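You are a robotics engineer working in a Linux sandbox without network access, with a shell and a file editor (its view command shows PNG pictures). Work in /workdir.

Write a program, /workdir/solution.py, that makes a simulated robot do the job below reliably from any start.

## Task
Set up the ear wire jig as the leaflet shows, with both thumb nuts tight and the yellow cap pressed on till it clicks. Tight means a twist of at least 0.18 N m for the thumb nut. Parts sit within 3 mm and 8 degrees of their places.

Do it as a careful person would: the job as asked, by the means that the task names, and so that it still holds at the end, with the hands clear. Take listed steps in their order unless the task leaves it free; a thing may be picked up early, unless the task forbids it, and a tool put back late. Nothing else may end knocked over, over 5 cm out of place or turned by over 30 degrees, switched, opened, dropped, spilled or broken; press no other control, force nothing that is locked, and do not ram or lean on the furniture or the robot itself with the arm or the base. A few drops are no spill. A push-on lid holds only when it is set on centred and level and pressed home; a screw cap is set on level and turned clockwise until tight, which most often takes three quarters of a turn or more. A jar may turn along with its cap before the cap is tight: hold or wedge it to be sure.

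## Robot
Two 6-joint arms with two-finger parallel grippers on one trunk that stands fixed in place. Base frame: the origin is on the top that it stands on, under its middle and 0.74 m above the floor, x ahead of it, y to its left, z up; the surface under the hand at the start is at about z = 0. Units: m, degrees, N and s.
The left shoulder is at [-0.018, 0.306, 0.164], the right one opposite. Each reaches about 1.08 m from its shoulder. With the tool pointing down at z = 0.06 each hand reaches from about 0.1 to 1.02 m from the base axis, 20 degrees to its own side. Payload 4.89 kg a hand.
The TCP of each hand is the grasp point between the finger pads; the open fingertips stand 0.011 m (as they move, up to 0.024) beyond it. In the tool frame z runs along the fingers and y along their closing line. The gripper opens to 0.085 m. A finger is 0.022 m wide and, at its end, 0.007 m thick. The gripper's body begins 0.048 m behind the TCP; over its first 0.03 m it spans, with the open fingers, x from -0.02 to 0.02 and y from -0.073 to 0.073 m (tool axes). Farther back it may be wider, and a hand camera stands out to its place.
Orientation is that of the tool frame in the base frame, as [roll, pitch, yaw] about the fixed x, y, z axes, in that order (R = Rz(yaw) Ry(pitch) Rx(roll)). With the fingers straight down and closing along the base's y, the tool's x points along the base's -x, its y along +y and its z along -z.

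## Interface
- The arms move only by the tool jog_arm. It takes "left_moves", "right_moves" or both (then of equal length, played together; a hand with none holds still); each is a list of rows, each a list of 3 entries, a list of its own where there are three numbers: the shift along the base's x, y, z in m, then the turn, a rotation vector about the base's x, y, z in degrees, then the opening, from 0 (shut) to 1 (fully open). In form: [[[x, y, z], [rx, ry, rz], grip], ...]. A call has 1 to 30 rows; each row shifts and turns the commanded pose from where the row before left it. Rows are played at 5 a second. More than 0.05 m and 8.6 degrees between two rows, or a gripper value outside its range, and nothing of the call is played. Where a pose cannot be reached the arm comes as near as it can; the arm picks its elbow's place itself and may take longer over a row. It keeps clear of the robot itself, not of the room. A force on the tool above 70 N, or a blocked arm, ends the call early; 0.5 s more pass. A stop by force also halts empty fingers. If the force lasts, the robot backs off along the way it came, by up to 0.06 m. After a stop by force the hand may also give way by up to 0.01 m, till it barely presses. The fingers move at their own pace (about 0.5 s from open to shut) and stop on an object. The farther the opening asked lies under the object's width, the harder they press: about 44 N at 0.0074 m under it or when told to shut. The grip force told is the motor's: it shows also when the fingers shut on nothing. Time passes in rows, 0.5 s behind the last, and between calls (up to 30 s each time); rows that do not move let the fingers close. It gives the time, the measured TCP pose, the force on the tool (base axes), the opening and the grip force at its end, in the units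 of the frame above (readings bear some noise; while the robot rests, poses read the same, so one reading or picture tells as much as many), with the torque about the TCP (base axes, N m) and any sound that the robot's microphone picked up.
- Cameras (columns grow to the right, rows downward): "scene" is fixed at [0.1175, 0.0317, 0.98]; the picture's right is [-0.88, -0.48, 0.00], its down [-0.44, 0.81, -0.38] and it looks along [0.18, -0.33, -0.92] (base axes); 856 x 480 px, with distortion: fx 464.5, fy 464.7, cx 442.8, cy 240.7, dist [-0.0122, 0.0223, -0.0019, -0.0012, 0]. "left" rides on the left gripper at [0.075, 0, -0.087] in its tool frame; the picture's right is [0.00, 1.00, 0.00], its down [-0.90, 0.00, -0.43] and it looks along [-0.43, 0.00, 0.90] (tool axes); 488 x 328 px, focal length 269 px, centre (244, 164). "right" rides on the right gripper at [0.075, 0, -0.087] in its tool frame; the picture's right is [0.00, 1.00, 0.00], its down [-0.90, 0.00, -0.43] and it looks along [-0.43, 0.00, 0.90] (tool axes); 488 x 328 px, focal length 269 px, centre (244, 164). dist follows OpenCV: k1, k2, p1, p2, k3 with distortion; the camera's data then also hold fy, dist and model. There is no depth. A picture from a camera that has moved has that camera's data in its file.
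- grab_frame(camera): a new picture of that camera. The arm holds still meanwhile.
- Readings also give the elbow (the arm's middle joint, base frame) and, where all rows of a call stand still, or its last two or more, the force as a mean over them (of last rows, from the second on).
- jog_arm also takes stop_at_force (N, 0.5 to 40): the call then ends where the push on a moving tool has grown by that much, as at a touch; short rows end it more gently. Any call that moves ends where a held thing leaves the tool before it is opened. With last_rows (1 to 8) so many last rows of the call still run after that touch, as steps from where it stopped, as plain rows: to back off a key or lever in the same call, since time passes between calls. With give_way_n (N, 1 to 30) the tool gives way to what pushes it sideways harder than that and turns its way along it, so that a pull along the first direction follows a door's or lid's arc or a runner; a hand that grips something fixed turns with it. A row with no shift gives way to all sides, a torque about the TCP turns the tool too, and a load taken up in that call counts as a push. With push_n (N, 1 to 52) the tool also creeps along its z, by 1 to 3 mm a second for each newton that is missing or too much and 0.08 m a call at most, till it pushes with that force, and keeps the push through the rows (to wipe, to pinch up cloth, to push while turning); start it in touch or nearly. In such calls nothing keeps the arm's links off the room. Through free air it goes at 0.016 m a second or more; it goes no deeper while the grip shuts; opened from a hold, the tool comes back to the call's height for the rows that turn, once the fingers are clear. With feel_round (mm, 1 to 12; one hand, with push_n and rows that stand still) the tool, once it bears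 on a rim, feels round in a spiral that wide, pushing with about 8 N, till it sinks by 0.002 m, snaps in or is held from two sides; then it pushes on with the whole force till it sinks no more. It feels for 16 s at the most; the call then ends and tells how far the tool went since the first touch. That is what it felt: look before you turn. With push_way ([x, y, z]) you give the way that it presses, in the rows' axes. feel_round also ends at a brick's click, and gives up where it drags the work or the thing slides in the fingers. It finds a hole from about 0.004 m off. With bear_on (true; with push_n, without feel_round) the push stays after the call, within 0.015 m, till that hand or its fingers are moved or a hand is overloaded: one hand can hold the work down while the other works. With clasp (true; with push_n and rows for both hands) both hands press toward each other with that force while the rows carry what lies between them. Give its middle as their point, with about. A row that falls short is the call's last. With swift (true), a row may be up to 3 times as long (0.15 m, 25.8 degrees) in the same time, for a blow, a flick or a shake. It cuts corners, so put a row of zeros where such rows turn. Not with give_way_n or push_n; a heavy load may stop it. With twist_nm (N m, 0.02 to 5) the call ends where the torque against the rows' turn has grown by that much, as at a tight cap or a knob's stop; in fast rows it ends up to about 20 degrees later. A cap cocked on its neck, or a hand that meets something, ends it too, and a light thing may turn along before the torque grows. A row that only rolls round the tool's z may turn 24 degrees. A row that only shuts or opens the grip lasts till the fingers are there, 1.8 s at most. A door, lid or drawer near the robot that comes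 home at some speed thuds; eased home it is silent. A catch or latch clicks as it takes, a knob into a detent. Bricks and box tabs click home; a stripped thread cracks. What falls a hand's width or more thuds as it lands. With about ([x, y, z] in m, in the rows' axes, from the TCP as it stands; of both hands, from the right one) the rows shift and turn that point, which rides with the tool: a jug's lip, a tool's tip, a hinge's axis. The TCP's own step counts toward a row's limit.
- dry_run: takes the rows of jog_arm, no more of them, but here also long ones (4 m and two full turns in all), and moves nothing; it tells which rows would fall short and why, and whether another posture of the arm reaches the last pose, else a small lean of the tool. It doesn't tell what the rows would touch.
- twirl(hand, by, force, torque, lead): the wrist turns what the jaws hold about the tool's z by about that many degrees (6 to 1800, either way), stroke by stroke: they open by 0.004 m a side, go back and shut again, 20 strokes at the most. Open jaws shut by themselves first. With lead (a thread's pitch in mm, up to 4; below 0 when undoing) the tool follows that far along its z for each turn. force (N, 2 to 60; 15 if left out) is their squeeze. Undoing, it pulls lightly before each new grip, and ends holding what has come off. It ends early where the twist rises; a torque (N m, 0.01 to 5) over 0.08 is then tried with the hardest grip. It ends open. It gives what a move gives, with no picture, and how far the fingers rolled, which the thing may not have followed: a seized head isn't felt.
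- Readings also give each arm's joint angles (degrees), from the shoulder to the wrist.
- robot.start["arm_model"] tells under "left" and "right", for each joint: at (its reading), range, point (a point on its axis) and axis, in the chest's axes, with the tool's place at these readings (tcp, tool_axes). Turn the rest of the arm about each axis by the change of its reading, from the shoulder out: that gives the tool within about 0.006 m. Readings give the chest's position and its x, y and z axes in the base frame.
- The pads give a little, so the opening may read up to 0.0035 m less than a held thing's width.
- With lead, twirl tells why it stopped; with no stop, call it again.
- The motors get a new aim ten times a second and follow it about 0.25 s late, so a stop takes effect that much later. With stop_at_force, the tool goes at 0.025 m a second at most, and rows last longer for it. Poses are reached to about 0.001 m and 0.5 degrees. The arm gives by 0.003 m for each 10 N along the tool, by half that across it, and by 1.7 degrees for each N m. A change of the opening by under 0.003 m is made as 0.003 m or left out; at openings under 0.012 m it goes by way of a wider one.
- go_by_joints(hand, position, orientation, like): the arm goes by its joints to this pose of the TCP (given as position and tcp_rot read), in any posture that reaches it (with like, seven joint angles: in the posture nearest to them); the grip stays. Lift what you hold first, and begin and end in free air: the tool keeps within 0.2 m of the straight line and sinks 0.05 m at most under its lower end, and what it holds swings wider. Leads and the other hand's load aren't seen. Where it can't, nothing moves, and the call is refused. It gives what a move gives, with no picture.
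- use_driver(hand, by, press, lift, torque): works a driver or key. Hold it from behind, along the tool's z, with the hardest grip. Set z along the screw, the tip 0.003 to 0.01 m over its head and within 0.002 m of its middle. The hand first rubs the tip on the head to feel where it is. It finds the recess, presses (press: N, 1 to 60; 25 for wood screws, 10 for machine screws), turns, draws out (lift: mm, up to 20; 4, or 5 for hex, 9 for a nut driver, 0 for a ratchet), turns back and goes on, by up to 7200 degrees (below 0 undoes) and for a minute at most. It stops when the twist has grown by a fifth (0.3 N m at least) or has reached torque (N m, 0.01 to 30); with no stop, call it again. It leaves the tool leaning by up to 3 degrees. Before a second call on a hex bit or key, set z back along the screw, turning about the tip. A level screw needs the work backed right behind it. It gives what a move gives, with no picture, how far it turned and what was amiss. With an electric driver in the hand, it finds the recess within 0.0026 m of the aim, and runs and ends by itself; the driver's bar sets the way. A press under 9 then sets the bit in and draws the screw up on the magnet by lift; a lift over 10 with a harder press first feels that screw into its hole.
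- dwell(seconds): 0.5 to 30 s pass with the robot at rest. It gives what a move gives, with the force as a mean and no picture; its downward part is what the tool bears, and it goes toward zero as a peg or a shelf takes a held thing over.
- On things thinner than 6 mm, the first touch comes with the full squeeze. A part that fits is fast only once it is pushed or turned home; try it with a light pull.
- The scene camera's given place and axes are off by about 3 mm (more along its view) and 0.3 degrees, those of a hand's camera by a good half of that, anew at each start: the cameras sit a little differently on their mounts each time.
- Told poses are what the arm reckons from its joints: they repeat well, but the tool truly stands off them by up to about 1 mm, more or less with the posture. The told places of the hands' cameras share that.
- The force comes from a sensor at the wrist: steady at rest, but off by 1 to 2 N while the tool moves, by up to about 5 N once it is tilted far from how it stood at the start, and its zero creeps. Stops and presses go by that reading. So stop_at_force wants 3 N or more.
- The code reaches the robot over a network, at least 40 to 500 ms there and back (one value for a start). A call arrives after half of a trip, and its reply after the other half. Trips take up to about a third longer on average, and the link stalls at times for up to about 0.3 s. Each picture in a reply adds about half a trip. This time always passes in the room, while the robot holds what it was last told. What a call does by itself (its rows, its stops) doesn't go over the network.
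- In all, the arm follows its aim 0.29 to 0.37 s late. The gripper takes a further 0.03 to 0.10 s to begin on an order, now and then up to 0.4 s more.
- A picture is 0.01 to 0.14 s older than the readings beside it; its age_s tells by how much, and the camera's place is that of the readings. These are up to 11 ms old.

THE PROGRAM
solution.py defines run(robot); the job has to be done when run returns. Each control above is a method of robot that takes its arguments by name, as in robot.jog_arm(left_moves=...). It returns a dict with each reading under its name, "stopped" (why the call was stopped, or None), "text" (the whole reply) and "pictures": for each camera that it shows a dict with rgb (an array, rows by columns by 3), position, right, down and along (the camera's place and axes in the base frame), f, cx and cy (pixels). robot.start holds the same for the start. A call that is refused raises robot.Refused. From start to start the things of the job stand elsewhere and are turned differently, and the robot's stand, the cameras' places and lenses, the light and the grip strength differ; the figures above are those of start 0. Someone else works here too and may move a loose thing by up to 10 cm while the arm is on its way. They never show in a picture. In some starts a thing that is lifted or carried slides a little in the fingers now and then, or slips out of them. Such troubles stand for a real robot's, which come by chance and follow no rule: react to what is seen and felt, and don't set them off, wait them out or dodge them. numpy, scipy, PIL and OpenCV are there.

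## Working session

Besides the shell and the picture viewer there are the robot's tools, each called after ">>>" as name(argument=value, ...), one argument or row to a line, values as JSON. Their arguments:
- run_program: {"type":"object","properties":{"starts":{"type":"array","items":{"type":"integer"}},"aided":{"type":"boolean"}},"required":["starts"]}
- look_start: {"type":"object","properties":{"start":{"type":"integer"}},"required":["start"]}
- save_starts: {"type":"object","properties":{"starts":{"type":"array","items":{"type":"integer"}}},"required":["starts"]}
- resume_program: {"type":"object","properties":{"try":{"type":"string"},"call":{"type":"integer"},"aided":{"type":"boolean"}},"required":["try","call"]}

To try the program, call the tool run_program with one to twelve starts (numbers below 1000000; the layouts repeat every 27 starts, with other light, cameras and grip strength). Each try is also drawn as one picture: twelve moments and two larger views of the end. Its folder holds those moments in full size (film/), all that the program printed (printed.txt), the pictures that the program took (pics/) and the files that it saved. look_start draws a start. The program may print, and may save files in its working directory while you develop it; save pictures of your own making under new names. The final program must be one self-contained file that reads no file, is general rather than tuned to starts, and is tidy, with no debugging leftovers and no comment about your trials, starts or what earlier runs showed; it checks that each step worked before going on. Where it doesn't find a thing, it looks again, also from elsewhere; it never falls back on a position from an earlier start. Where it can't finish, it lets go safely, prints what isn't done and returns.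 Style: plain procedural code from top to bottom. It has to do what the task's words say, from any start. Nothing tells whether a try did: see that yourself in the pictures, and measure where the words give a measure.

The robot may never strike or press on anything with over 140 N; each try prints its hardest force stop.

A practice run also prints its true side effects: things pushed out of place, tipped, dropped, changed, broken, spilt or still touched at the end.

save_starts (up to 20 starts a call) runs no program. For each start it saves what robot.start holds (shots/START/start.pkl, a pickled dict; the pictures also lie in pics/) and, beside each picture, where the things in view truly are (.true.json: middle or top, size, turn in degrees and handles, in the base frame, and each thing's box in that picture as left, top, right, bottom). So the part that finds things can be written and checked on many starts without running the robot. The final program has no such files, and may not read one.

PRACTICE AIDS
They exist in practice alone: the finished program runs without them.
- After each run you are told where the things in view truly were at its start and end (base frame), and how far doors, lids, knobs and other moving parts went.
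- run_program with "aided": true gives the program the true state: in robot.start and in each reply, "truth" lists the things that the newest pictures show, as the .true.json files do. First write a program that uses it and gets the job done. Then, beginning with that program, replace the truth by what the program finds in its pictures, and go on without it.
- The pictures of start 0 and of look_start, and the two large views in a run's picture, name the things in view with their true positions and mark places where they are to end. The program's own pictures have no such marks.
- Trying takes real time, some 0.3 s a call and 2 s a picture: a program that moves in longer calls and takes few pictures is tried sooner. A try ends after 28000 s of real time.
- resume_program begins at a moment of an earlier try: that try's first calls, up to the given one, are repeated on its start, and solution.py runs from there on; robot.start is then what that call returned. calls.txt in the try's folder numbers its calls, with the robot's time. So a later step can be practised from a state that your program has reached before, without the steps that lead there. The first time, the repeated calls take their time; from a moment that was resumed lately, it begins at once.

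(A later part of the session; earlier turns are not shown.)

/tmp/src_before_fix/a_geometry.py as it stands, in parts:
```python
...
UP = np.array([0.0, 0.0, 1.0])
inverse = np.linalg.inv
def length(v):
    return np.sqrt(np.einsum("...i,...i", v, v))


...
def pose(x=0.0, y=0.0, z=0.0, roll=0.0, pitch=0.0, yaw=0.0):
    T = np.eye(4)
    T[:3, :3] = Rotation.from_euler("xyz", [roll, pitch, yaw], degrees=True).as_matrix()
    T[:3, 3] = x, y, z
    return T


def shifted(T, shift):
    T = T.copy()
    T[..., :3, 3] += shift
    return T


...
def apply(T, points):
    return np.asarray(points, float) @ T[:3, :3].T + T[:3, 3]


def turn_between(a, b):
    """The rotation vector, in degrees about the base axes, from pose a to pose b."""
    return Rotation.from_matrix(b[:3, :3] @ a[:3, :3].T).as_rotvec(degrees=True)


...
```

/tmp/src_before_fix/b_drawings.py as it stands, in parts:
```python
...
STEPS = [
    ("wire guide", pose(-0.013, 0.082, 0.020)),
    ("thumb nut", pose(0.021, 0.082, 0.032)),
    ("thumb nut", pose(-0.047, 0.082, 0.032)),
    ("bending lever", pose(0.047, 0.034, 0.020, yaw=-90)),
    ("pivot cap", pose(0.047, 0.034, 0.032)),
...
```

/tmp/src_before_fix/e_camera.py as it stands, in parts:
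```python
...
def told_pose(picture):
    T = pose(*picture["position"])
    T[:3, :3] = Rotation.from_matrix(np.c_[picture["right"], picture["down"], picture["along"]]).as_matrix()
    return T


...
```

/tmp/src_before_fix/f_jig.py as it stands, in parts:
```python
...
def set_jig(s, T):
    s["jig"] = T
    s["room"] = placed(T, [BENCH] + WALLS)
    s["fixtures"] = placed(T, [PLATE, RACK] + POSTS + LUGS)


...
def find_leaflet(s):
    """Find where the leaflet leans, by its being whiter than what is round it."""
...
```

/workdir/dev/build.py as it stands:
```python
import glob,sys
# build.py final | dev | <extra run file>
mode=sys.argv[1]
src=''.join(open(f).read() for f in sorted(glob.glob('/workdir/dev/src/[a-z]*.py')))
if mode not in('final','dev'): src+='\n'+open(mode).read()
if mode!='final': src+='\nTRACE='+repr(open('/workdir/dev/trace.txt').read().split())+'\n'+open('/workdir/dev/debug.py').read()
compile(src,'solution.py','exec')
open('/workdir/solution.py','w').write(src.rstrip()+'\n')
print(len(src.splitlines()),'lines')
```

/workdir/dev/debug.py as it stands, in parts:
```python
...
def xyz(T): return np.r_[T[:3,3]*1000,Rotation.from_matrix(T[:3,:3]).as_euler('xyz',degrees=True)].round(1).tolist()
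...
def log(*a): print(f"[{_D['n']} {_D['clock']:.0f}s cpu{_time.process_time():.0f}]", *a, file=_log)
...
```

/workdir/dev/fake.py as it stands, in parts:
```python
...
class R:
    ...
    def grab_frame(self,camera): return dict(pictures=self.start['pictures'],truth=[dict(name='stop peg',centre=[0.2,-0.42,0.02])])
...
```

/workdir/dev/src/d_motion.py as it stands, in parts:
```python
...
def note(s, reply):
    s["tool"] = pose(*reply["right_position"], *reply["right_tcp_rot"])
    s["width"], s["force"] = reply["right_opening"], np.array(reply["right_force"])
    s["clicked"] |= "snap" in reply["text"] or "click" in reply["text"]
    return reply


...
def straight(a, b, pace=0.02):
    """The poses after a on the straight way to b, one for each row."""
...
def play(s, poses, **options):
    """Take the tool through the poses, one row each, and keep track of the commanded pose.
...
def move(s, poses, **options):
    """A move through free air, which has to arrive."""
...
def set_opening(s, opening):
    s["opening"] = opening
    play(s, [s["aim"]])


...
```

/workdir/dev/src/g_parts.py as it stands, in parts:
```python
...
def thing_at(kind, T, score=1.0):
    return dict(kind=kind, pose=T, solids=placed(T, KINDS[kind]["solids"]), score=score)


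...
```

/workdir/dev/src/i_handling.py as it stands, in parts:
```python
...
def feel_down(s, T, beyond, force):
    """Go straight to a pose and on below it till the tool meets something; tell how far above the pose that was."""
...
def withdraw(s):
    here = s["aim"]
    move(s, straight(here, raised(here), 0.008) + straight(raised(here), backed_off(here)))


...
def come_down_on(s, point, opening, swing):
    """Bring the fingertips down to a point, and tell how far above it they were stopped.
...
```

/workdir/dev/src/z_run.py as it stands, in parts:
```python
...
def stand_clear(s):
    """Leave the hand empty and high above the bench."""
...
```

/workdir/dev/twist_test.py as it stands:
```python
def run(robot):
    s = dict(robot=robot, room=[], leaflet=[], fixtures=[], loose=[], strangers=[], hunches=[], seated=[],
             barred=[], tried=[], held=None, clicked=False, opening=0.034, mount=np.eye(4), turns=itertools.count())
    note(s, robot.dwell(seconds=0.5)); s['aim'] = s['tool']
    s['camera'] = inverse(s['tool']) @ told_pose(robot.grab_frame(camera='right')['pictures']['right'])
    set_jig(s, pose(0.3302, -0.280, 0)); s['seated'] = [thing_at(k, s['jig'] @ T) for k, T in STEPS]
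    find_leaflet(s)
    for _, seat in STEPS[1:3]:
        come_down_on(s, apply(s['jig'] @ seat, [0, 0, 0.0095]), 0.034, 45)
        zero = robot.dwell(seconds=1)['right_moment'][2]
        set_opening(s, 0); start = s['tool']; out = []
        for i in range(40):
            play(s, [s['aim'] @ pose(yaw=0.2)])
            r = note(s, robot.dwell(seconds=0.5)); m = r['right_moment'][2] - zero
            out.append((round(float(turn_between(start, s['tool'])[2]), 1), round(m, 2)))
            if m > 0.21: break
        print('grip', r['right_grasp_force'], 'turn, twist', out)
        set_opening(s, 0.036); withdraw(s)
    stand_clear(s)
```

```bash
cd /workdir && grep -h twirl runs/021_start15[69]/log.txt | grep -v '^.*-> ' | sed 's/.head pan[^,]*,//' | cut -c1-520 | grep rose; python - <<'E'
t=open('dev/twist_test.py').read()
i=t.index("    for _, seat in STEPS[1:3]")
t=t[:i]+'''    def moment(n=8): return np.mean([note(s, robot.dwell(seconds=0.5))['right_moment'][2] for _ in range(n)])
    def nut(p):
        tr = robot.grab_frame(camera='right').get('truth')
        if isinstance(tr,dict): tr=tr.get('things') or sum([x['things'] if isinstance(x,dict) else x for x in tr.values()],[])
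        return next((t for t in tr if t['name']=='thumb nut' and length(np.array(t['centre'])-p)<0.02), {})
    for (_, seat), way in zip(STEPS[1:3], (1, -1)):
        p = apply(s['jig'] @ seat, [0, 0, 0.0095])
        come_down_on(s, p, 0.034, 70)
        t = nut(p); print(t)
        key = next(k for k in t if 'turn' in k or 'yaw' in k)
        yaw = np.degrees(np.arctan2(s['tool'][1,0], s['tool'][0,0]))
        play(s, straight(s['aim'], s['aim'] @ pose(yaw=-((t[key] - yaw + 15) % 30 - 15))))
        zero = moment(24)
        set_opening(s, 0); start = s['tool']; out = []
        for i in range(16):
            out.append(f"{turn_between(start, s['tool'])[2]:.0f}/{nut(p).get(key, 999) - t[key]:.0f}:{moment() - zero:.2f}")
            play(s, [s['aim'] @ pose(yaw=4 * way)])
        print('zero', round(zero, 3), 'hand/nut:twist', ' '.join(out))
        set_opening(s, 0.036); withdraw(s)
    stand_clear(s)
'''
open('dev/twist_test2.py','w').write(t)
E
python dev/build.py dev/twist_test2.py
```

```text
[128 403s cpu30]    twirl 0 {'hand': 'right', 'by': 800, 'force': 30, 'torque': 0.27, 'lead': 1} [0.3512, -0.3979, 0.0629] [-179.8, 0.1, 101.3] F [0.2, 0.3, -0.1] M [-0.02, 0.02, -0.03] w 0.0365 0.2 the twist at the wrist rose to the torque asked for ['fingers rolled: 568.0', 'strokes: 5', 'stopped: the twist at the wrist rose to the torque asked for']
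[185 693s cpu33]    twirl 0 {'hand': 'right', 'by': 800, 'force': 30, 'torque': 0.27, 'lead': 1} [0.2838, -0.3986, 0.0627] [-178.6, 0.1, 101.1] F [0.3, 0.7, 0.3] M [-0.05, 0.01, 0.01] w 0.0393 0.1 the twist at the wrist rose to the torque asked for ['fingers rolled: 643.0', 'strokes: 6', 'stopped: the twist at the wrist rose to the torque asked for']
[129 363s cpu34]    twirl 0 {'hand': 'right', 'by': 800, 'force': 30, 'torque': 0.27, 'lead': 1} [0.3514, -0.1976, 0.0632] [-179.7, -0.3, 132.7] F [-0.4, -0.7, 0.2] M [0.09, -0.04, -0.01] w 0.036 0.1 the twist at the wrist rose to the torque asked for ['fingers rolled: 564.0', 'strokes: 5', 'stopped: the twist at the wrist rose to the torque asked for']
[185 603s cpu37]    twirl 0 {'hand': 'right', 'by': 800, 'force': 30, 'torque': 0.27, 'lead': 1} [0.2831, -0.1976, 0.0631] [180.0, -0.3, 126.7] F [-0.3, -0.5, 0.9] M [0.07, -0.05, 0.0] w 0.0392 0.0 the twist at the wrist rose to the torque asked for ['fingers rolled: 584.0', 'strokes: 6', 'stopped: the twist at the wrist rose to the torque asked for']
1898 lines
```

>>> resume_program(
  try="025_start205",
  call=505,
  aided=true,
)

```text
start 205: the program ran to its end; ended at 1408 s after 392 calls; force stops 0; side effects: none; picture: runs/027_start205/film.png
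truly, at the start (base frame, m): large former middle [0.43, -0.339, 0.017], turned -92.0 degrees; small former middle [0.382, -0.427, 0.017], turned -177.0 degrees; stop peg middle [0.414, -0.605, 0.017], turned 102.0 degrees; stop peg middle [0.138, -0.288, 0.017], turned -61.0 degrees; stop peg middle [0.224, -0.412, 0.017], turned 79.0 degrees; wire guide middle [0.391, 0.031, 0.006], turned 175.0 degrees; bending lever middle [0.461, -0.289, 0.013], turned -90.0 degrees; nylon roller middle [0.294, -0.091, 0.007], turned -137.0 degrees; thumb nut middle [0.435, -0.109, 0.008], turned -134.0 degrees; thumb nut middle [0.214, -0.335, 0.008], turned -164.0 degrees; pivot cap middle [0.349, -0.086, 0.008], turned -134.0 degrees; ladybird eye middle [0.491, 0.106, 0.007], turned 90.0 degrees; ladybird head middle [0.427, 0.125, 0.006], turned -90.0 degrees; ladybird eye middle [0.491, 0.156, 0.007], turned 90.0 degrees; ladybird spot middle [0.491, 0.208, 0.007], turned 90.0 degrees; right wing case middle [0.312, 0.137, 0.006], turned -90.0 degrees
truly, at the end (base frame, m): large former middle [0.304, -0.314, 0.023], turned 10.0 degrees; small former middle [0.338, -0.28, 0.023], turned -147.0 degrees; stop peg middle [0.305, -0.348, 0.023], turned 102.0 degrees; stop peg middle [0.338, -0.348, 0.023], turned -31.0 degrees; stop peg middle [0.304, -0.246, 0.023], turned 35.0 degrees; wire guide middle [0.317, -0.198, 0.026], turned 90.0 degrees; bending lever middle [0.378, -0.322, 0.033], turned -90.0 degrees; nylon roller middle [0.378, -0.291, 0.039], turned -166.0 degrees; thumb nut middle [0.351, -0.198, 0.039], turned -164.0 degrees; thumb nut middle [0.283, -0.198, 0.04], turned -161.0 degrees; pivot cap middle [0.377, -0.246, 0.04], turned -163.0 degrees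; leaflet middle [0.63, 0.43, 0.133], turned -90.0 degrees; leaf plaque middle [0.373, 0.43, 0.018], turned -90.0 degrees; ladybird feeler middle [0.456, 0.602, 0.005], turned 0.0 degrees; ladybird feeler middle [0.366, 0.602, 0.005], turned 0.0 degrees; leaflet middle [0.595, -0.34, 0.133], turned -93.0 degrees
{'name': 'thumb nut', 'centre': [0.351, -0.198, 0.039], 'size': [0.026, 0.026, 0.015], 'yaw': -151.0, 'tilt': 0, 'foot_top_z': [0.032, 0.047]}
zero 0.015 hand/nut:twist 0/0:0.08 -4/-4:0.14 -7/-8:0.14 -11/-9:0.15 -15/-9:0.13 -20/-10:0.12 -24/-10:0.12 -28/-10:0.10 -32/-10:0.09 -36/-10:0.05 -40/-10:-0.04 -44/-10:-0.08 -47/-10:0.11 -51/-11:0.17 -55/-12:0.15 -59/-13:0.17
{'name': 'thumb nut', 'centre': [0.283, -0.198, 0.039], 'size': [0.026, 0.026, 0.015], 'yaw': 143.0, 'tilt': 0, 'foot_top_z': [0.032, 0.047]}
zero 0.04 hand/nut:twist 0/0:0.10 4/0:0.11 7/0:-0.07 11/2:-0.12 15/7:-0.10 19/11:-0.08 24/16:-0.06 27/20:-0.03 32/24:-0.04 36/29:-0.00 39/32:-0.01 44/36:-0.01 48/-320:-0.03 51/-316:-0.02 55/-312:0.00 59/-308:-0.03
```

```bash
cd /workdir
python - <<'E'
t=open('dev/twist_test2.py').read()
i=t.index("    for (_, seat), way in")
t=t[:i]+'''    for (_, seat), rel in zip(STEPS[1:3], (2, 7)):
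        p = apply(s['jig'] @ seat, [0, 0, 0.0095])
        come_down_on(s, p, 0.034, 70)
        t = nut(p); key = 'yaw'
        yaw = np.degrees(np.arctan2(s['tool'][1,0], s['tool'][0,0]))
        play(s, straight(s['aim'], s['aim'] @ pose(yaw=-((t[key] - yaw + 15) % 30 - 15) - rel)))
        zero = moment(30)
        set_opening(s, 0); start = s['tool']
        print('nut', t[key], 'hand', xyz(start)[5], 'zero', round(zero, 3), 'width', s['width'])
        for limit in (0.06, 0.1, 0.14, 0.18, 0.22, 0.26, 0.3, 0.36):
            for _ in range(10):
                before = moment(12) - zero
                if before < 0.03: break
                play(s, [s['aim'] @ pose(yaw=-0.5)])
            r = play(s, [s['aim'] @ pose(yaw=0.5 * i) for i in range(1, 31)], twist_nm=limit)
            print(f"{limit}: before {before:.2f} {(r['stopped'] or 'no stop')[:12]} hand {turn_between(start, s['tool'])[2]:.1f} w {s['width']} now {r['right_moment'][2]-zero:.2f} {moment(3)-zero:.2f} {moment(8)-zero:.2f} nut {nut(p).get(key, 999) - t[key]:.0f}")
        set_opening(s, 0.036); withdraw(s)
    stand_clear(s)
'''
open('dev/twist_test3.py','w').write(t)
E
python dev/build.py dev/twist_test3.py
```

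```text
1901 lines
```

>>> resume_program(
  try="025_start205",
  call=505,
  aided=true,
)

```text
start 205: the program ran to its end; ended at 1846 s after 770 calls; force stops 0; side effects: none; picture: runs/028_start205/film.png
truly, at the start (base frame, m): large former middle [0.43, -0.339, 0.017], turned -92.0 degrees; small former middle [0.382, -0.427, 0.017], turned -177.0 degrees; stop peg middle [0.414, -0.605, 0.017], turned 102.0 degrees; stop peg middle [0.138, -0.288, 0.017], turned -61.0 degrees; stop peg middle [0.224, -0.412, 0.017], turned 79.0 degrees; wire guide middle [0.391, 0.031, 0.006], turned 175.0 degrees; bending lever middle [0.461, -0.289, 0.013], turned -90.0 degrees; nylon roller middle [0.294, -0.091, 0.007], turned -137.0 degrees; thumb nut middle [0.435, -0.109, 0.008], turned -134.0 degrees; thumb nut middle [0.214, -0.335, 0.008], turned -164.0 degrees; pivot cap middle [0.349, -0.086, 0.008], turned -134.0 degrees; ladybird eye middle [0.491, 0.106, 0.007], turned 90.0 degrees; ladybird head middle [0.427, 0.125, 0.006], turned -90.0 degrees; ladybird eye middle [0.491, 0.156, 0.007], turned 90.0 degrees; ladybird spot middle [0.491, 0.208, 0.007], turned 90.0 degrees; right wing case middle [0.312, 0.137, 0.006], turned -90.0 degrees
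truly, at the end (base frame, m): large former middle [0.304, -0.314, 0.023], turned 10.0 degrees; small former middle [0.338, -0.28, 0.023], turned -147.0 degrees; stop peg middle [0.305, -0.348, 0.023], turned 102.0 degrees; stop peg middle [0.338, -0.348, 0.023], turned -31.0 degrees; stop peg middle [0.304, -0.246, 0.023], turned 35.0 degrees; wire guide middle [0.317, -0.198, 0.026], turned 90.0 degrees; bending lever middle [0.378, -0.322, 0.033], turned -90.0 degrees; nylon roller middle [0.378, -0.291, 0.039], turned -166.0 degrees; thumb nut middle [0.351, -0.198, 0.039], turned -165.0 degrees; thumb nut middle [0.283, -0.198, 0.039], turned 145.0 degrees; pivot cap middle [0.377, -0.246, 0.04], turned -163.0 degrees; leaflet middle [0.63, 0.43, 0.133], turned -90.0 degrees; leaf plaque middle [0.373, 0.43, 0.018], turned -90.0 degrees; ladybird feeler middle [0.456, 0.602, 0.005], turned 0.0 degrees; ladybird feeler middle [0.366, 0.602, 0.005], turned 0.0 degrees; leaflet middle [0.595, -0.34, 0.133], turned -93.0 degrees
nut -151.0 hand -178.8 zero 0.021 width 0.0248
0.06: before 0.00 stopped in r hand 2.1 w 0.0239 now -0.11 -0.03 -0.00 nut -3
0.1: before 0.01 stopped in r hand 2.0 w 0.0239 now -0.11 -0.01 0.02 nut -3
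0.14: before 0.03 stopped in r hand 1.8 w 0.0239 now -0.11 -0.03 0.03 nut -3
0.18: before -0.00 stopped in r hand 2.1 w 0.0239 now -0.12 -0.03 0.02 nut -3
0.22: before -0.00 stopped in r hand 2.0 w 0.0239 now -0.11 0.01 0.06 nut -3
0.26: before 0.01 stopped in r hand -7.2 w 0.0244 now 0.08 0.10 0.16 nut -11
0.3: before 0.02 stopped in r hand -7.4 w 0.0244 now 0.01 0.05 0.11 nut -11
0.36: before 0.02 no stop hand -20.4 w 0.0255 now 0.34 0.19 0.15 nut -15
nut 143.0 hand -180.0 zero 0.02 width 0.0255
0.06: before -0.14 stopped in r hand -0.4 w 0.0255 now 0.03 -0.13 -0.04 nut 2
0.1: before -0.09 stopped in r hand -10.5 w 0.0239 now -0.13 0.01 -0.08 nut 3
0.14: before -0.03 stopped in r hand -11.1 w 0.0239 now -0.08 -0.04 0.03 nut 4
0.18: before -0.02 stopped in r hand -11.4 w 0.0239 now 0.01 0.03 0.03 nut 4
0.22: before -0.00 stopped in r hand -11.4 w 0.0239 now -0.08 0.02 0.03 nut 4
0.26: before -0.01 stopped in r hand -13.0 w 0.0244 now 0.02 0.09 0.10 nut 3
0.3: before -0.01 stopped in r hand -13.8 w 0.0244 now 0.05 0.09 0.10 nut 2
0.36: before -0.02 stopped in r hand -14.6 w 0.0244 now -0.01 0.09 0.13 nut 2
```

```bash
cd /workdir && python - <<'E'
import re,numpy as np
rows=[]
for l in open('runs/028_start205/log.txt'):
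    m=re.search(r'(dwell|jog_arm) (\d+) (.*?)\[.*?\] (\[.*?\]) F (\[.*?\]) M (\[.*?\]) w (\S+) (\S+)',l)
    if m: rows.append((m[1],int(m[2]),m[3],eval(m[4])[2],eval(m[5]),eval(m[6]),float(m[7]),float(m[8])))
free=np.array([r[5] for r in rows if r[0]=='dwell' and r[7]<2]);print('free',free.mean(0).round(3),free.std(0).round(3))
g=np.array([r[5] for r in rows if r[0]=='dwell' and r[7]>2]);print('grip',g.mean(0).round(3),g.std(0).round(3))
print('F',np.array([r[4] for r in rows if r[0]=='dwell' and r[7]>2]).std(0))
i=next(i for i,r in enumerate(rows) if r[7]>2)
out=''
for r in rows[i-12:i+330]:
    out+=(f" {r[5][2]*100:.0f}" if r[0]=='dwell' else f"\n{r[1]} {r[2][12:-2]} yaw {r[3]} w {r[6]} g {r[7]}: {r[5][2]*100:.0f} |")
print(out)
E
grep -m1 twist_nm runs/028_start205/log.txt | cut -c1-500
```

```text
free [-0.069 -0.082  0.02 ] [0.044 0.029 0.007]
grip [-0.044 -0.057  0.058] [0.112 0.071 0.08 ]
F [0.69345286 0.5483988  0.6232573 ]
 2 1 2 2 2 2 2 3 2 2 2 2
1  yaw -178.8 w 0.0248 g 26.5: 5 | 7 6 7 8 7 9 8 8 8 9 7 10
1  yaw -178.1 w 0.0248 g 27.2: 9 | 20 15 11 16 16 14 18 12 23 20 11 19
1  yaw -178.0 w 0.0244 g 27.0: 12 | 7 13 20 18 6 14 9 17 9 18 5 8
1  yaw -177.6 w 0.0239 g 27.8: -1 | -2 14 -1 12 4 5 15 2 19 16 3 7
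1  yaw -177.1 w 0.0239 g 26.5: -10 | 5 -2 -2 12 -1 10 15 -4 10 7 4 12
1  yaw -176.6 w 0.0239 g 26.7: -13 | 2 9 -6 -2 11 7 -7 6 7 0 -8 10
30  0.06 yaw -176.7 w 0.0239 g 26.9: -9 | -6 4 0 -6 6 -5 6 6 4 -3 7 12 -3 3 10 2 4 10 -3 -6 13 -1 -4
30  0.1 yaw -176.8 w 0.0239 g 26.4: -9 | 7 -5 1 6 -4 9 13 -1 -1 7 2 3 13 -1 1 8 8 -4 8 15 -4 11 1
30  0.14 yaw -177.0 w 0.0239 g 26.4: -9 | -3 -1 2 14 -1 8 13 -2 6 6 -2 15 3 9 5 2 -4 12 13 7 -2 16 -1
1  yaw -176.4 w 0.0239 g 26.5: -9 | -7 -2 13 7 -5 5 5 -4 9 2 -5 7
30  0.18 yaw -176.7 w 0.0239 g 27.1: -10 | -5 2 1 -3 7 7 -6 13 6 -1 8 5 -2 12 1 8 17 -1 1 12 4 -2 8
1  yaw -176.1 w 0.0239 g 26.6: -8 | -10 -5 7 8 -3 0 8 10 -1 -1 5 3
30  0.22 yaw -176.8 w 0.0239 g 26.5: -9 | 5 -1 6 11 2 14 0 12 12 1 13 1 15 13 0 10 2 2 11 5 9 7 1
1  yaw -176.2 w 0.0239 g 26.8: -10 | -3 10 1 -3 -4 0 9 1 -3 10 14 1
30  0.26 yaw 174.0 w 0.0244 g 26.8: 10 | 7 12 17 15 17 25 18 15 20 18 16 18 12 18 21 9 22 11 18 8 20 19 7
1  yaw 174.5 w 0.0239 g 26.5: -4 | 6 12 4 1 18 5 11 18 17 7 13 7
1  yaw 174.8 w 0.0239 g 26.7: 1 | 1 13 3 15 9 16 9 12 11 9 15 6
1  yaw 175.2 w 0.0239 g 26.9: -8 | -3 -4 -2 13 10 13 -1 -1 8 13 8 1
30  0.3 yaw 173.8 w 0.0244 g 26.7: 3 | 6 7 7 10 15 14 14 9 21 11 12 12 19 10 15 22 7 20 5 22 5 19 13
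1  yaw 174.3 w 0.0239 g 27.0: -5 | 1 6 2 7 5
[119 1153s cpu1]    jog_arm 30 {'twist_nm': 0.06} [0.3516, -0.1978, 0.0655] [-179.8, 0.1, -176.7] F [-0.5, 0.7, 2.3] M [-0.09, -0.01, -0.09] w 0.0239 26.9 stopped in row 3 (right hand): the torque grew by the amount asked; the commanded pose is now the measured one ["right joints allow a turn about the tool's z of: [160.0, -180.0]", 'stopped in row 3 (right hand): the torque grew by the amount asked; the commanded pose is now the measured one']
```

```bash
cd /workdir
for d in runs/01[4-7]_* runs/02[1-4]_*; do [ -f $d/log.txt ] && echo -n "$(grep -o ' w 0.02[0-9]* [0-9.]*' $d/log.txt | awk '$3>5{print $3}' | sort -g | awk '{a[NR]=$1} END{print a[int(NR*0.7)]}') ${d#runs/}:$(grep 'rose to' $d/log.txt | grep -o '^\[[0-9]*' | tr -d '[' | tr '\n' ',')" && echo; done | sort -g | tr '\n' ' '; echo; grep -h '   twirl' runs/*/log.txt | grep -o "stopped: [^]]*" | sort | uniq -c
```

```text
 015_start4: 18.3 021_start160:129,185, 19.9 016_start85:133,173, 20.4 016_start107:111,150, 20.5 024_start169:202,426, 20.6 021_start152:214,324, 21.4 016_start93:111,151, 21.6 014_start73:107,144,  022_start152: 22.9 024_start168:300,424,1899, 23.3 023_start164:200,281, 23.4 023_start175:270,394, 23.6 023_start172:204,335, 23.7 023_start184:339,742, 24.3 016_start81:110,149, 24.6 014_start54:107,144, 24.6 016_start96:111,153, 25.2 024_start166:202,530, 25.6 017_start113:129,185, 26.1 017_start116:282,339,680, 26.2 016_start101:112,151, 26.2 023_start170:197,321,1090, 26.2 024_start167:268,324, 26.3 024_start171:129,185, 26.8 016_start104:110,149, 27.3 023_start177:130,266, 28.1 021_start156:128,185, 29.1 021_start103:132,200, 29.2 016_start94:112,151, 29.8 024_start163:200,256, 30.9 024_start165:340,465, 31.2 016_start103:112, 31.3 017_start103:131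,199, 31.4 017_start118:129,185, 32.4 017_start114:129,185, 33.3 016_start82:110,149, 33.7 014_start56:109,147, 34.4 017_start115:128,184, 34.4 023_start181:199,256, 35.2 024_start173:202,276, 35.6 021_start159:129,185, 36.9 023_start162:194,318, 37.2 021_start153:131,187, 37.4 017_start119:129,185, 38.0 017_start117:129,253, 38.0 021_start151:128,184, 38.3 017_start111:129,186, 39.1 021_start110:160,295, 39.3 016_start100:110,149, 40.0 017_start110:130,187, 40.4 021_start111:128,185, 41.1 021_start149:128,184, 
      1 stopped: the arm has no room for the strokes'
      1 stopped: the arm was blocked (arm near the robot's body); the commanded pose is now the measured one", 'fingers rolled: 32.0', 'strokes: 3'
    102 stopped: the twist at the wrist rose to the torque asked for'
```

```bash
cd /workdir && cat > dev/twist_head.py <<'E'
def begin(robot):
    s = dict(robot=robot, room=[], leaflet=[], fixtures=[], loose=[], strangers=[], hunches=[], seated=[],
             barred=[], tried=[], held=None, clicked=False, opening=0.036, mount=np.eye(4), turns=itertools.count())
    note(s, robot.dwell(seconds=0.5)); s['aim'] = s['tool']
    s['camera'] = inverse(s['tool']) @ told_pose(robot.grab_frame(camera='right')['pictures']['right'])
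    x, y = apply(s['tool'], [0, 0, 0.02])[:2]
    set_jig(s, pose(0.3302 + round((x - 0.283) / 0.05) * 0.05, -0.28 + round((y + 0.198) / 0.05) * 0.05))
    s['seated'] = [thing_at(k, s['jig'] @ T) for k, T in STEPS[:3]]
    set_opening(s, 0.036); withdraw(s); find_leaflet(s)
    return s
def twists(s, n): return np.array([note(s, s['robot'].dwell(seconds=0.5))['right_moment'][2] for _ in range(n)])
def nut(s, p):
    tr = s['robot'].grab_frame(camera='right').get('truth')
    if isinstance(tr,dict): tr=tr.get('things') or sum([x['things'] if isinstance(x,dict) else x for x in tr.values()],[])
    return next((t['yaw'] for t in tr if t['name']=='thumb nut' and length(np.array(t['centre'])-p)<0.02), np.nan)
def wrap(a, m=360): return (a + m / 2) % m - m / 2
def align(s, p):
    yaw = np.degrees(np.arctan2(s['tool'][1,0], s['tool'][0,0]))
    play(s, straight(s['aim'], s['aim'] @ pose(yaw=-wrap(nut(s, p) + 22.5 - yaw, 45))))
E
cat dev/twist_head.py - > dev/twist_test4.py <<'E'
def run(robot):
    s = begin(robot)
    p = apply(s['jig'] @ STEPS[1][1], [0, 0, 0.0095])
    come_down_on(s, p, 0.034, 70); y0 = nut(s, p)
    for torque in (0.35, 0.45, 0.6, 0.9, 2):
        come_down_on(s, p, 0.034, 70)
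        r = note(s, robot.twirl(hand='right', by=120, force=60, torque=torque, lead=1)); s['aim'] = s['tool']
        set_opening(s, 0.036)
        print('twirl', torque, 'nut', wrap(y0 - nut(s, p)), [l[:70] for l in r['text'].split('\n') if l.startswith(('stopped','heard','fingers'))])
        withdraw(s)
    p = apply(s['jig'] @ STEPS[2][1], [0, 0, 0.0095])
    come_down_on(s, p, 0.034, 90); y0 = nut(s, p); align(s, p)
    zero = twists(s, 4).mean(); set_opening(s, 0)
    play(s, straight(s['aim'], s['aim'] @ pose(yaw=-48)))
    out = []
    for i in range(24):
        play(s, [s['aim'] @ pose(yaw=a) for a in (2, 4, 6)])
        m = twists(s, 14) - zero
        out.append(f"{wrap(y0 - nut(s, p)):.0f}:{m.mean()*100:.0f}/{m.max()*100:.0f}")
    print('nut:mean/max', ' '.join(out))
    set_opening(s, 0.036); withdraw(s)
E
python dev/build.py dev/twist_test4.py
```

```text
1911 lines
```

>>> resume_program(
  try="021_start160",
  call=185,
  aided=true,
)

```text
start 160: the program crashed; ended at 1358 s after 444 calls; force stops 0; side effects: none; picture: runs/029_start160/film.png
truly, at the start (base frame, m): large former middle [0.238, -0.707, 0.017], turned -90.0 degrees; small former middle [0.24, -0.563, 0.017], turned 108.0 degrees; stop peg middle [0.473, -0.743, 0.017], turned 12.0 degrees; stop peg middle [0.243, -0.632, 0.017], turned -33.0 degrees; stop peg middle [0.474, -0.798, 0.017], turned 111.0 degrees; wire guide middle [0.147, -0.125, 0.006], turned 18.0 degrees; bending lever middle [0.435, -0.419, 0.013], turned 85.0 degrees; nylon roller middle [0.241, -0.353, 0.007], turned 124.0 degrees; thumb nut middle [0.267, -0.249, 0.008], turned 139.0 degrees; thumb nut middle [0.191, -0.505, 0.008], turned 124.0 degrees; pivot cap middle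 [0.188, -0.389, 0.008], turned 87.0 degrees; ladybird head middle [0.427, -0.075, 0.006], turned -90.0 degrees; right wing case middle [0.312, -0.063, 0.006], turned -90.0 degrees; ladybird collar middle [0.426, 0.03, 0.006], turned -90.0 degrees; left wing case middle [0.312, 0.033, 0.006], turned -90.0 degrees; ladybird eye middle [0.491, -0.044, 0.007], turned 90.0 degrees
truly, at the end (base frame, m): small former middle [0.24, -0.563, 0.017], turned 108.0 degrees; stop peg middle [0.473, -0.743, 0.017], turned 12.0 degrees; stop peg middle [0.474, -0.798, 0.017], turned 111.0 degrees; wire guide middle [0.317, -0.398, 0.026], turned -90.0 degrees; bending lever middle [0.435, -0.419, 0.013], turned 85.0 degrees; nylon roller middle [0.241, -0.353, 0.007], turned 124.0 degrees; thumb nut middle [0.283, -0.398, 0.039], turned 77.0 degrees; thumb nut middle [0.351, -0.398, 0.039], turned 159.0 degrees; leaflet middle [0.617, -0.471, 0.133], turned -86.0 degrees; right wing case middle [0.312, -0.063, 0.006], turned -90.0 degrees; ladybird head middle [0.427, -0.075, 0.006], turned -90.0 degrees; ladybird eye middle [0.491, -0.094, 0.007], turned 90.0 degrees; ladybird feeler middle [0.456, 0.402, 0.005], turned 0.0 degrees; ladybird eye middle [0.491, -0.044, 0.007], turned 90.0 degrees
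twirl 0.35 nut 12.0 ['fingers rolled: 120.0']
twirl 0.45 nut 13.0 ['fingers rolled: 120.0']
twirl 0.6 nut 13.0 ['fingers rolled: 120.0']
twirl 0.9 nut 13.0 ['fingers rolled: 120.0']
twirl 2 nut 14.0 ['fingers rolled: 120.0']
nut:mean/max -42:-2/1 -36:1/2 -30:-0/3 -24:-0/2 -18:-1/1 -12:3/8 -7:5/16 -1:12/21 0:10/22 1:9/20 2:9/16 2:-1/11 1:-5/3 1:-5/1 0:-6/-6 -3:-8/-6 -5:-9/-4 -5:6/9 -4:17/20 -4:15/16 -4:14/15 -4:14/14 -4:13/13 -4:12/14
Traceback (most recent call last):
  File "solution.py", line 1906, in run
    try: _run(_Robot(robot))
         ~~~~^^^^^^^^^^^^^^^
  File "solution.py", line 1849, in run
    set_opening(s, 0.036); withdraw(s)
                           ~~~~~~~~^^^
  File "solution.py", line 1434, in withdraw
    move(s, straight(here, raised(here), 0.008) + straight(raised(here), backed_off(here)))
    ~~~~^^^^^^^^^^^^^^^^^^^^^^^^^^^^^^^^^^^^^^^^^^^^^^^^^^^^^^^^^^^^^^^^^^^^^^^^^^^^^^^^^^^
  File "solution.py", line 422, in move
    raise Trouble(stopped or "the arm fell short")
<run_path>.Trouble: the arm fell short
```

>>> resume_program(
  try="021_start149",
  call=184,
  aided=true,
)

```text
start 149: the program ran to its end; ended at 1229 s after 444 calls; force stops 0; side effects: none; picture: runs/030_start149/film.png
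truly, at the start (base frame, m): large former middle [0.464, -0.513, 0.017], turned -4.0 degrees; small former middle [0.257, -0.606, 0.017], turned -42.0 degrees; stop peg middle [0.126, -0.244, 0.017], turned 68.0 degrees; stop peg middle [0.224, -0.314, 0.017], turned 4.0 degrees; stop peg middle [0.489, -0.632, 0.017], turned -48.0 degrees; wire guide middle [0.073, 0.078, 0.006], turned -95.0 degrees; bending lever middle [0.393, -0.432, 0.013], turned 173.0 degrees; nylon roller middle [0.313, 0.054, 0.007], turned 76.0 degrees; thumb nut middle [0.221, -0.136, 0.008], turned 139.0 degrees; thumb nut middle [0.21, -0.215, 0.008], turned 88.0 degrees; pivot cap middle [0.232, 0.035, 0.008], turned 44.0 degrees; leaflet middle [0.605, -0.341, 0.133], turned -88.0 degrees; ladybird eye middle [0.491, 0.106, 0.007], turned 90.0 degrees; ladybird head middle [0.427, 0.125, 0.006], turned -90.0 degrees; ladybird eye middle [0.491, 0.156, 0.007], turned 90.0 degrees; right wing case middle [0.312, 0.137, 0.006], turned -90.0 degrees
truly, at the end (base frame, m): stop peg middle [0.126, -0.244, 0.017], turned 68.0 degrees; stop peg middle [0.224, -0.314, 0.017], turned 4.0 degrees; stop peg middle [0.489, -0.632, 0.017], turned -48.0 degrees; wire guide middle [0.317, -0.198, 0.026], turned -90.0 degrees; bending lever middle [0.393, -0.432, 0.013], turned 173.0 degrees; nylon roller middle [0.313, 0.054, 0.007], turned 76.0 degrees; thumb nut middle [0.351, -0.198, 0.039], turned 95.0 degrees; thumb nut middle [0.283, -0.198, 0.039], turned 47.0 degrees; pivot cap middle [0.232, 0.035, 0.008], turned 44.0 degrees; leaflet middle [0.605, -0.341, 0.133], turned -88.0 degrees; right wing case middle [0.312, 0.137, 0.006], turned -90.0 degrees; ladybird head middle [0.427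, 0.125, 0.006], turned -90.0 degrees; ladybird eye middle [0.491, 0.106, 0.007], turned 90.0 degrees; leaflet middle [0.63, 0.43, 0.133], turned -90.0 degrees; ladybird eye middle [0.491, 0.156, 0.007], turned 90.0 degrees; left wing case middle [0.312, 0.233, 0.006], turned -90.0 degrees
twirl 0.35 nut 15.0 ['fingers rolled: 7.0', 'stopped: the twist at the wrist rose to the torque asked for']
twirl 0.45 nut 21.0 ['fingers rolled: 0.0', 'stopped: the twist at the wrist rose to the torque asked for']
twirl 0.6 nut 22.0 ['fingers rolled: 7.0', 'stopped: the twist at the wrist rose to the torque asked for']
twirl 0.9 nut 23.0 ['fingers rolled: 110.0', 'stopped: the twist at the wrist rose to the torque asked for']
twirl 2 nut 24.0 ['fingers rolled: 120.0']
nut:mean/max -42:-1/1 -36:1/3 -30:1/2 -24:1/2 -18:-2/0 -12:-0/12 -6:8/21 -1:10/25 5:13/30 10:21/30 16:23/32 18:23/31 20:20/29 21:19/28 21:-1/8 21:-6/14 19:-13/-4 16:-17/-4 18:20/26 20:21/30 21:22/34 22:11/25 22:9/22 22:1/19
```

```bash
cd /workdir
cat dev/twist_head.py - > dev/twist_test5.py <<'E'
def run(robot):
    s = begin(robot)
    p = apply(s['jig'] @ STEPS[2][1], [0, 0, 0.0095])
    come_down_on(s, p, 0.034, 70); y0 = nut(s, p)
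    for torque in (0.45, 0.45):
        come_down_on(s, p, 0.034, 70)
        r = note(s, robot.twirl(hand='right', by=120, force=60, torque=torque, lead=1)); s['aim'] = s['tool']
        set_opening(s, 0.036)
        print('nut2 twirl', torque, wrap(y0 - nut(s, p)), r['stopped'])
        withdraw(s)
    p = apply(s['jig'] @ STEPS[1][1], [0, 0, 0.0095])
    come_down_on(s, p, 0.034, 90); y0 = nut(s, p); align(s, p)
    zero = twists(s, 4).mean(); set_opening(s, 0)
    play(s, straight(s['aim'], s['aim'] @ pose(yaw=-30)))
    out = []
    for i in range(18):
        play(s, [s['aim'] @ pose(yaw=a) for a in (1, 2, 3)])
        m = twists(s, 10) - zero
        out.append(f"{wrap(y0 - nut(s, p)):.0f}:{m.mean()*100:.0f}/{m.max()*100:.0f}")
    print('nut1:mean/max', ' '.join(out))
    set_opening(s, 0.034); home = s['aim'] @ pose(yaw=-40)
    def reset():
        set_opening(s, 0.034); play(s, straight(s['aim'], home)); align(s, p); set_opening(s, 0)
        play(s, straight(s['aim'], s['aim'] @ pose(yaw=-30))); a = wrap(y0 - nut(s, p)); return a
    for name, step, shift in (('slow', 2, (0, 0, 0)), ('medium', 8, (0, 0, 0)), ('fast', 23.9, (0, 0, 0)), ('side y', 4, (0, .003, 0)), ('side x', 4, (.005, 0, 0))):
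        a = reset(); T = s['aim']
        if name == 'side x': set_opening(s, 0.034); play(s, [T @ pose(*shift)]); set_opening(s, 0)
        r = play(s, [T @ pose(yaw=x) @ pose(*shift) for x in np.arange(0, 100, step)])
        set_opening(s, 0.036)
        print(name, a, '->', wrap(y0 - nut(s, p)), r['stopped'], r['right_force'], r['right_moment'])
    a = reset(); set_opening(s, 0.034); T = s['aim']
    play(s, [shifted(T, 0.01 * UP)]); set_opening(s, 0.014); feel_down(s, T, 0, 5)
    out = []
    for push in (20, 20, 20, 30, 30, 40, 40, 50, 50):
        r = play(s, [s['aim']] * 6 + [s['aim'] @ pose(yaw=x) for x in np.arange(2, 17, 2)], push_n=push)
        out.append(f"{push}N {wrap(y0 - nut(s, p)):.0f}:{r['right_moment'][2]-zero:.2f} F{r['right_force'][2]}")
    print('top', a, ' | '.join(out))
    s['aim'] = s['tool']
    play(s, straight(s['aim'], shifted(s['aim'], 0.05 * UP)))
E
python dev/build.py dev/twist_test5.py
```

```text
1929 lines
```

>>> resume_program(
  try="021_start160",
  call=185,
  aided=true,
)

```text
start 160: the program ran to its end; ended at 1187 s after 338 calls; force stops 0; side effects: none; picture: runs/031_start160/film.png
truly, at the start (base frame, m): large former middle [0.238, -0.707, 0.017], turned -90.0 degrees; small former middle [0.24, -0.563, 0.017], turned 108.0 degrees; stop peg middle [0.473, -0.743, 0.017], turned 12.0 degrees; stop peg middle [0.243, -0.632, 0.017], turned -33.0 degrees; stop peg middle [0.474, -0.798, 0.017], turned 111.0 degrees; wire guide middle [0.147, -0.125, 0.006], turned 18.0 degrees; bending lever middle [0.435, -0.419, 0.013], turned 85.0 degrees; nylon roller middle [0.241, -0.353, 0.007], turned 124.0 degrees; thumb nut middle [0.267, -0.249, 0.008], turned 139.0 degrees; thumb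 nut middle [0.191, -0.505, 0.008], turned 124.0 degrees; pivot cap middle [0.188, -0.389, 0.008], turned 87.0 degrees; ladybird head middle [0.427, -0.075, 0.006], turned -90.0 degrees; right wing case middle [0.312, -0.063, 0.006], turned -90.0 degrees; ladybird collar middle [0.426, 0.03, 0.006], turned -90.0 degrees; left wing case middle [0.312, 0.033, 0.006], turned -90.0 degrees; ladybird eye middle [0.491, -0.044, 0.007], turned 90.0 degrees
truly, at the end (base frame, m): small former middle [0.24, -0.563, 0.017], turned 108.0 degrees; wire guide middle [0.317, -0.398, 0.026], turned -90.0 degrees; bending lever middle [0.435, -0.419, 0.013], turned 85.0 degrees; nylon roller middle [0.241, -0.353, 0.007], turned 124.0 degrees; thumb nut middle [0.283, -0.398, 0.039], turned 72.0 degrees; thumb nut middle [0.351, -0.398, 0.039], turned 153.0 degrees; leaflet middle [0.617, -0.471, 0.133], turned -86.0 degrees; ladybird head middle [0.427, -0.075, 0.006], turned -90.0 degrees; ladybird eye middle [0.491, -0.094, 0.007], turned 90.0 degrees; right wing case middle [0.312, -0.063, 0.006], turned -90.0 degrees; ladybird eye middle [0.491, -0.044, 0.007], turned 90.0 degrees; ladybird leg middle [0.444, 0.508, 0.005], turned 0.0 degrees; ladybird leg middle [0.444, 0.461, 0.005], turned 0.0 degrees; ladybird leg middle [0.334, 0.508, 0.005], turned 0.0 degrees; ladybird leg middle [0.334, 0.461, 0.005], turned 0.0 degrees; ladybird feeler middle [0.456, 0.402, 0.005], turned 0.0 degrees
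nut2 twirl 0.45 1.0 None
nut2 twirl 0.45 1.0 None
nut1:mean/max -27:-1/0 -24:0/1 -21:-1/1 -18:-1/0 -15:-1/0 -12:-0/1 -9:-1/0 -6:1/2 -3:-2/0 0:-0/6 3:1/8 5:6/14 8:9/17 10:8/19 13:11/15 14:13/19 15:9/17 16:13/18
slow 16.0 -> 17.0 None [6.9, 14.4, -0.2] [0.25, -0.05, 0.11]
medium 16.0 -> 17.0 None [4.2, 17.0, -0.3] [0.36, 0.02, 0.2]
fast 16.0 -> 16.0 None [1.8, 18.9, -0.5] [0.42, 0.0, 0.24]
side y 16.0 -> 18.0 None [-10.2, 41.1, 2.3] [0.77, 0.18, 0.7]
side x 17.0 -> 18.0 None [4.2, 22.8, -0.1] [0.45, -0.02, 0.1]
top 18.0 20N 18:0.17 F22.4 | 20N 18:0.07 F20.1 | 20N 18:0.08 F21.1 | 30N 18:0.16 F29.6 | 30N 18:0.14 F30.2 | 40N 18:0.23 F38.4 | 40N 18:0.23 F41.7 | 50N 18:0.24 F50.0 | 50N 18:0.24 F49.7
```

```bash
cd /workdir && grep -v dwell runs/031_start160/log.txt | tail -58 | sed 's/\["right.*//; s/cpu[0-9]*\]  *jog_arm//' | cut -c1-170 | awk 'NR<16 || NR>44'
```

```text
[256 1039s  6  [0.3513, -0.3978, 0.0652] [-180.0, 0.0, 30.8] F [0.3, 0.0, 0.3] M [-0.03, 0.03, 0.03] w 0.034 0.1  
[258 1041s  2  [0.3513, -0.3977, 0.0652] [180.0, 0.0, 43.4] F [0.4, -0.1, 0.1] M [-0.03, 0.04, 0.01] w 0.034 0.0  
[259 1042s  1  [0.3513, -0.3977, 0.0652] [180.0, 0.0, 43.3] F [0.4, 0.1, 0.7] M [-0.03, 0.1, 0.02] w 0.024 20.0  
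[260 1044s  4  [0.3512, -0.3977, 0.0652] [-180.0, 0.0, 73.2] F [0.3, -0.1, -0.1] M [0.01, 0.04, -0.02] w 0.0257 20.1  
[262 1052s  30  [0.3512, -0.3978, 0.0651] [179.9, -0.1, 15.5] F [0.6, -1.0, -0.2] M [0.09, 0.06, 0.09] w 0.0259 20.2  
[263 1056s  20  [0.3507, -0.3984, 0.0648] [-178.5, 0.2, -19.8] F [6.9, 14.4, -0.2] M [0.25, -0.05, 0.11] w 0.0259 19.9  
[264 1059s  1  [0.3507, -0.3983, 0.0648] [-178.5, 0.1, -19.8] F [0.4, -0.4, -0.2] M [0.01, 0.04, 0.02] w 0.0359 0.0  
[266 1061s  1  [0.3507, -0.3983, 0.0648] [-178.5, 0.1, -19.8] F [0.6, -0.5, -0.3] M [0.04, 0.06, 0.02] w 0.0332 0.2  
[267 1064s  7  [0.3497, -0.4018, 0.0656] [-179.2, -0.1, 35.3] F [0.5, -0.2, -0.3] M [-0.02, 0.08, 0.03] w 0.0332 0.1  
[269 1065s  1  [0.3498, -0.4018, 0.0656] [-179.2, -0.1, 42.7] F [0.3, -0.1, 0.1] M [-0.03, 0.02, 0.02] w 0.0332 0.1  
[270 1067s  1  [0.3485, -0.4008, 0.0655] [-179.0, -0.1, 42.7] F [-2.9, 3.5, -0.1] M [0.04, 0.01, 0.04] w 0.024 19.9  
[271 1069s  4  [0.35, -0.4023, 0.0652] [-179.3, 0.0, 72.5] F [1.9, -1.0, 0.0] M [0.05, 0.08, -0.04] w 0.0257 20.2  
[273 1073s  13  [0.349, -0.398, 0.0648] [-178.1, 0.2, -20.1] F [4.2, 17.0, -0.3] M [0.36, 0.02, 0.2] w 0.0259 19.9  ['right hand out of reach, approached as far as the ar
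[274 1075s  1  [0.3491, -0.3978, 0.0648] [-178.1, 0.2, -20.2] F [0.9, -0.3, -0.4] M [0.01, 0.11, 0.02] w 0.0359 0.1  
[276 1077s  1  [0.3491, -0.3978, 0.0647] [-178.1, 0.2, -20.2] F [1.0, -0.7, -0.5] M [0.06, 0.14, 0.03] w 0.0332 0.0  
[317 1148s  1  [0.3479, -0.4037, 0.0757] [-179.1, -0.1, 71.6] F [0.8, -0.7, -0.3] M [0.09, 0.09, 0.0] w 0.034 0.0  
[318 1149s  1  [0.348, -0.4037, 0.0757] [-179.1, -0.1, 71.6] F [0.8, -1.1, -0.4] M [0.13, 0.11, 0.01] w 0.014 0.1  
[319 1151s  4 {'stop_at_force': 5} [0.3485, -0.4038, 0.0714] [-179.1, -0.1, 71.6] F [0.3, -1.0, 0.9] M [0.11, 0.03, 0.02] w 0.0135 0.1 stopped in row 4 (right hand): the 
[319 1151s cpu2] feel_down [[351.2, -398.0, 64.9, 180.0, 0.0, 57.4], 0, 5]  -> 0.0065
[320 1154s  14 {'push_n': 20} [0.3497, -0.404, 0.0711] [-179.5, 0.0, 56.1] F [0.2, 0.8, 22.4] M [0.35, 0.02, 0.2] w 0.0149 1.3  
[322 1159s  14 {'push_n': 20} [0.3486, -0.4047, 0.071] [-179.2, 0.1, 39.7] F [-5.7, -2.7, 20.1] M [0.19, 0.17, 0.1] w 0.0143 0.4  
[324 1163s  14 {'push_n': 20} [0.3478, -0.404, 0.0711] [-179.2, 0.4, 24.0] F [-6.5, 1.0, 21.1] M [0.28, 0.21, 0.11] w 0.0149 2.4  
[326 1168s  14 {'push_n': 30} [0.3472, -0.4035, 0.0708] [-178.9, 0.6, 7.8] F [-9.1, 1.3, 29.6] M [0.49, 0.17, 0.19] w 0.0151 2.5  
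[328 1172s  14 {'push_n': 30} [0.3482, -0.4029, 0.0711] [-179.0, 0.7, -8.2] F [-8.0, 5.4, 30.2] M [0.51, -0.05, 0.17] w 0.0157 3.1  
[330 1176s  14 {'push_n': 40} [0.3479, -0.4029, 0.071] [-178.6, 0.4, -19.6] F [-9.2, 9.8, 38.4] M [0.69, -0.11, 0.26] w 0.0159 4.7  ['right hand out of reach, approached 
[332 1179s  14 {'push_n': 40} [0.3483, -0.4036, 0.0708] [-178.4, 0.4, -19.7] F [-8.9, 11.1, 41.7] M [0.77, -0.06, 0.26] w 0.0167 5.6  ['right hand out of reach, approache
[334 1182s  14 {'push_n': 50} [0.348, -0.4044, 0.0707] [-178.0, 0.3, -20.1] F [-9.3, 12.0, 50.0] M [0.93, -0.18, 0.27] w 0.0173 6.2  ['right hand out of reach, approached
[336 1185s  14 {'push_n': 50} [0.348, -0.405, 0.0707] [-178.0, 0.4, -20.5] F [-6.3, 14.2, 49.7] M [0.98, -0.31, 0.27] w 0.0181 8.0  ['right hand out of reach, approached 
[338 1187s  3  [0.3458, -0.4087, 0.1033] [-179.9, 0.8, -21.1] F [0.6, -0.7, -0.8] M [0.07, 0.05, 0.0] w 0.014 0.1  
```

```bash
cd /workdir && cat dev/twist_head.py - > dev/twist_test6.py <<'E'
def run(robot):
    s = begin(robot)
    for k in (1, 2):
        p = apply(s['jig'] @ STEPS[k][1], [0, 0, 0.0095])
        come_down_on(s, p + 0.012 * UP, 0.013, 45)
        yaw = np.degrees(np.arctan2(s['tool'][1,0], s['tool'][0,0]))
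        move(s, straight(s['aim'], s['aim'] @ pose(yaw=wrap(yaw - 120))))
        y0 = nut(s, p); zero = twists(s, 4).mean()
        feel_down(s, shifted(s['aim'], -0.009 * UP), 0, 5)
        T = s['aim']; play(s, straight(T, shifted(T, -0.0135 * UP), 0.002))
        out = []
        for i in range(20):
            play(s, [s['aim'] @ pose(yaw=x) for x in (1, 2, 3)])
            m = twists(s, 8) - zero
            out.append(f"{wrap(y0 - nut(s, p)):.0f}:{m.mean()*100:.0f}/{m.max()*100:.0f}")
        print('top', s['force'], s['width'], xyz(s['tool']), ' '.join(out))
        play(s, straight(s['aim'], shifted(s['aim'], 0.05 * UP), 0.005))
E
python dev/build.py dev/twist_test6.py
```

```text
1907 lines
```

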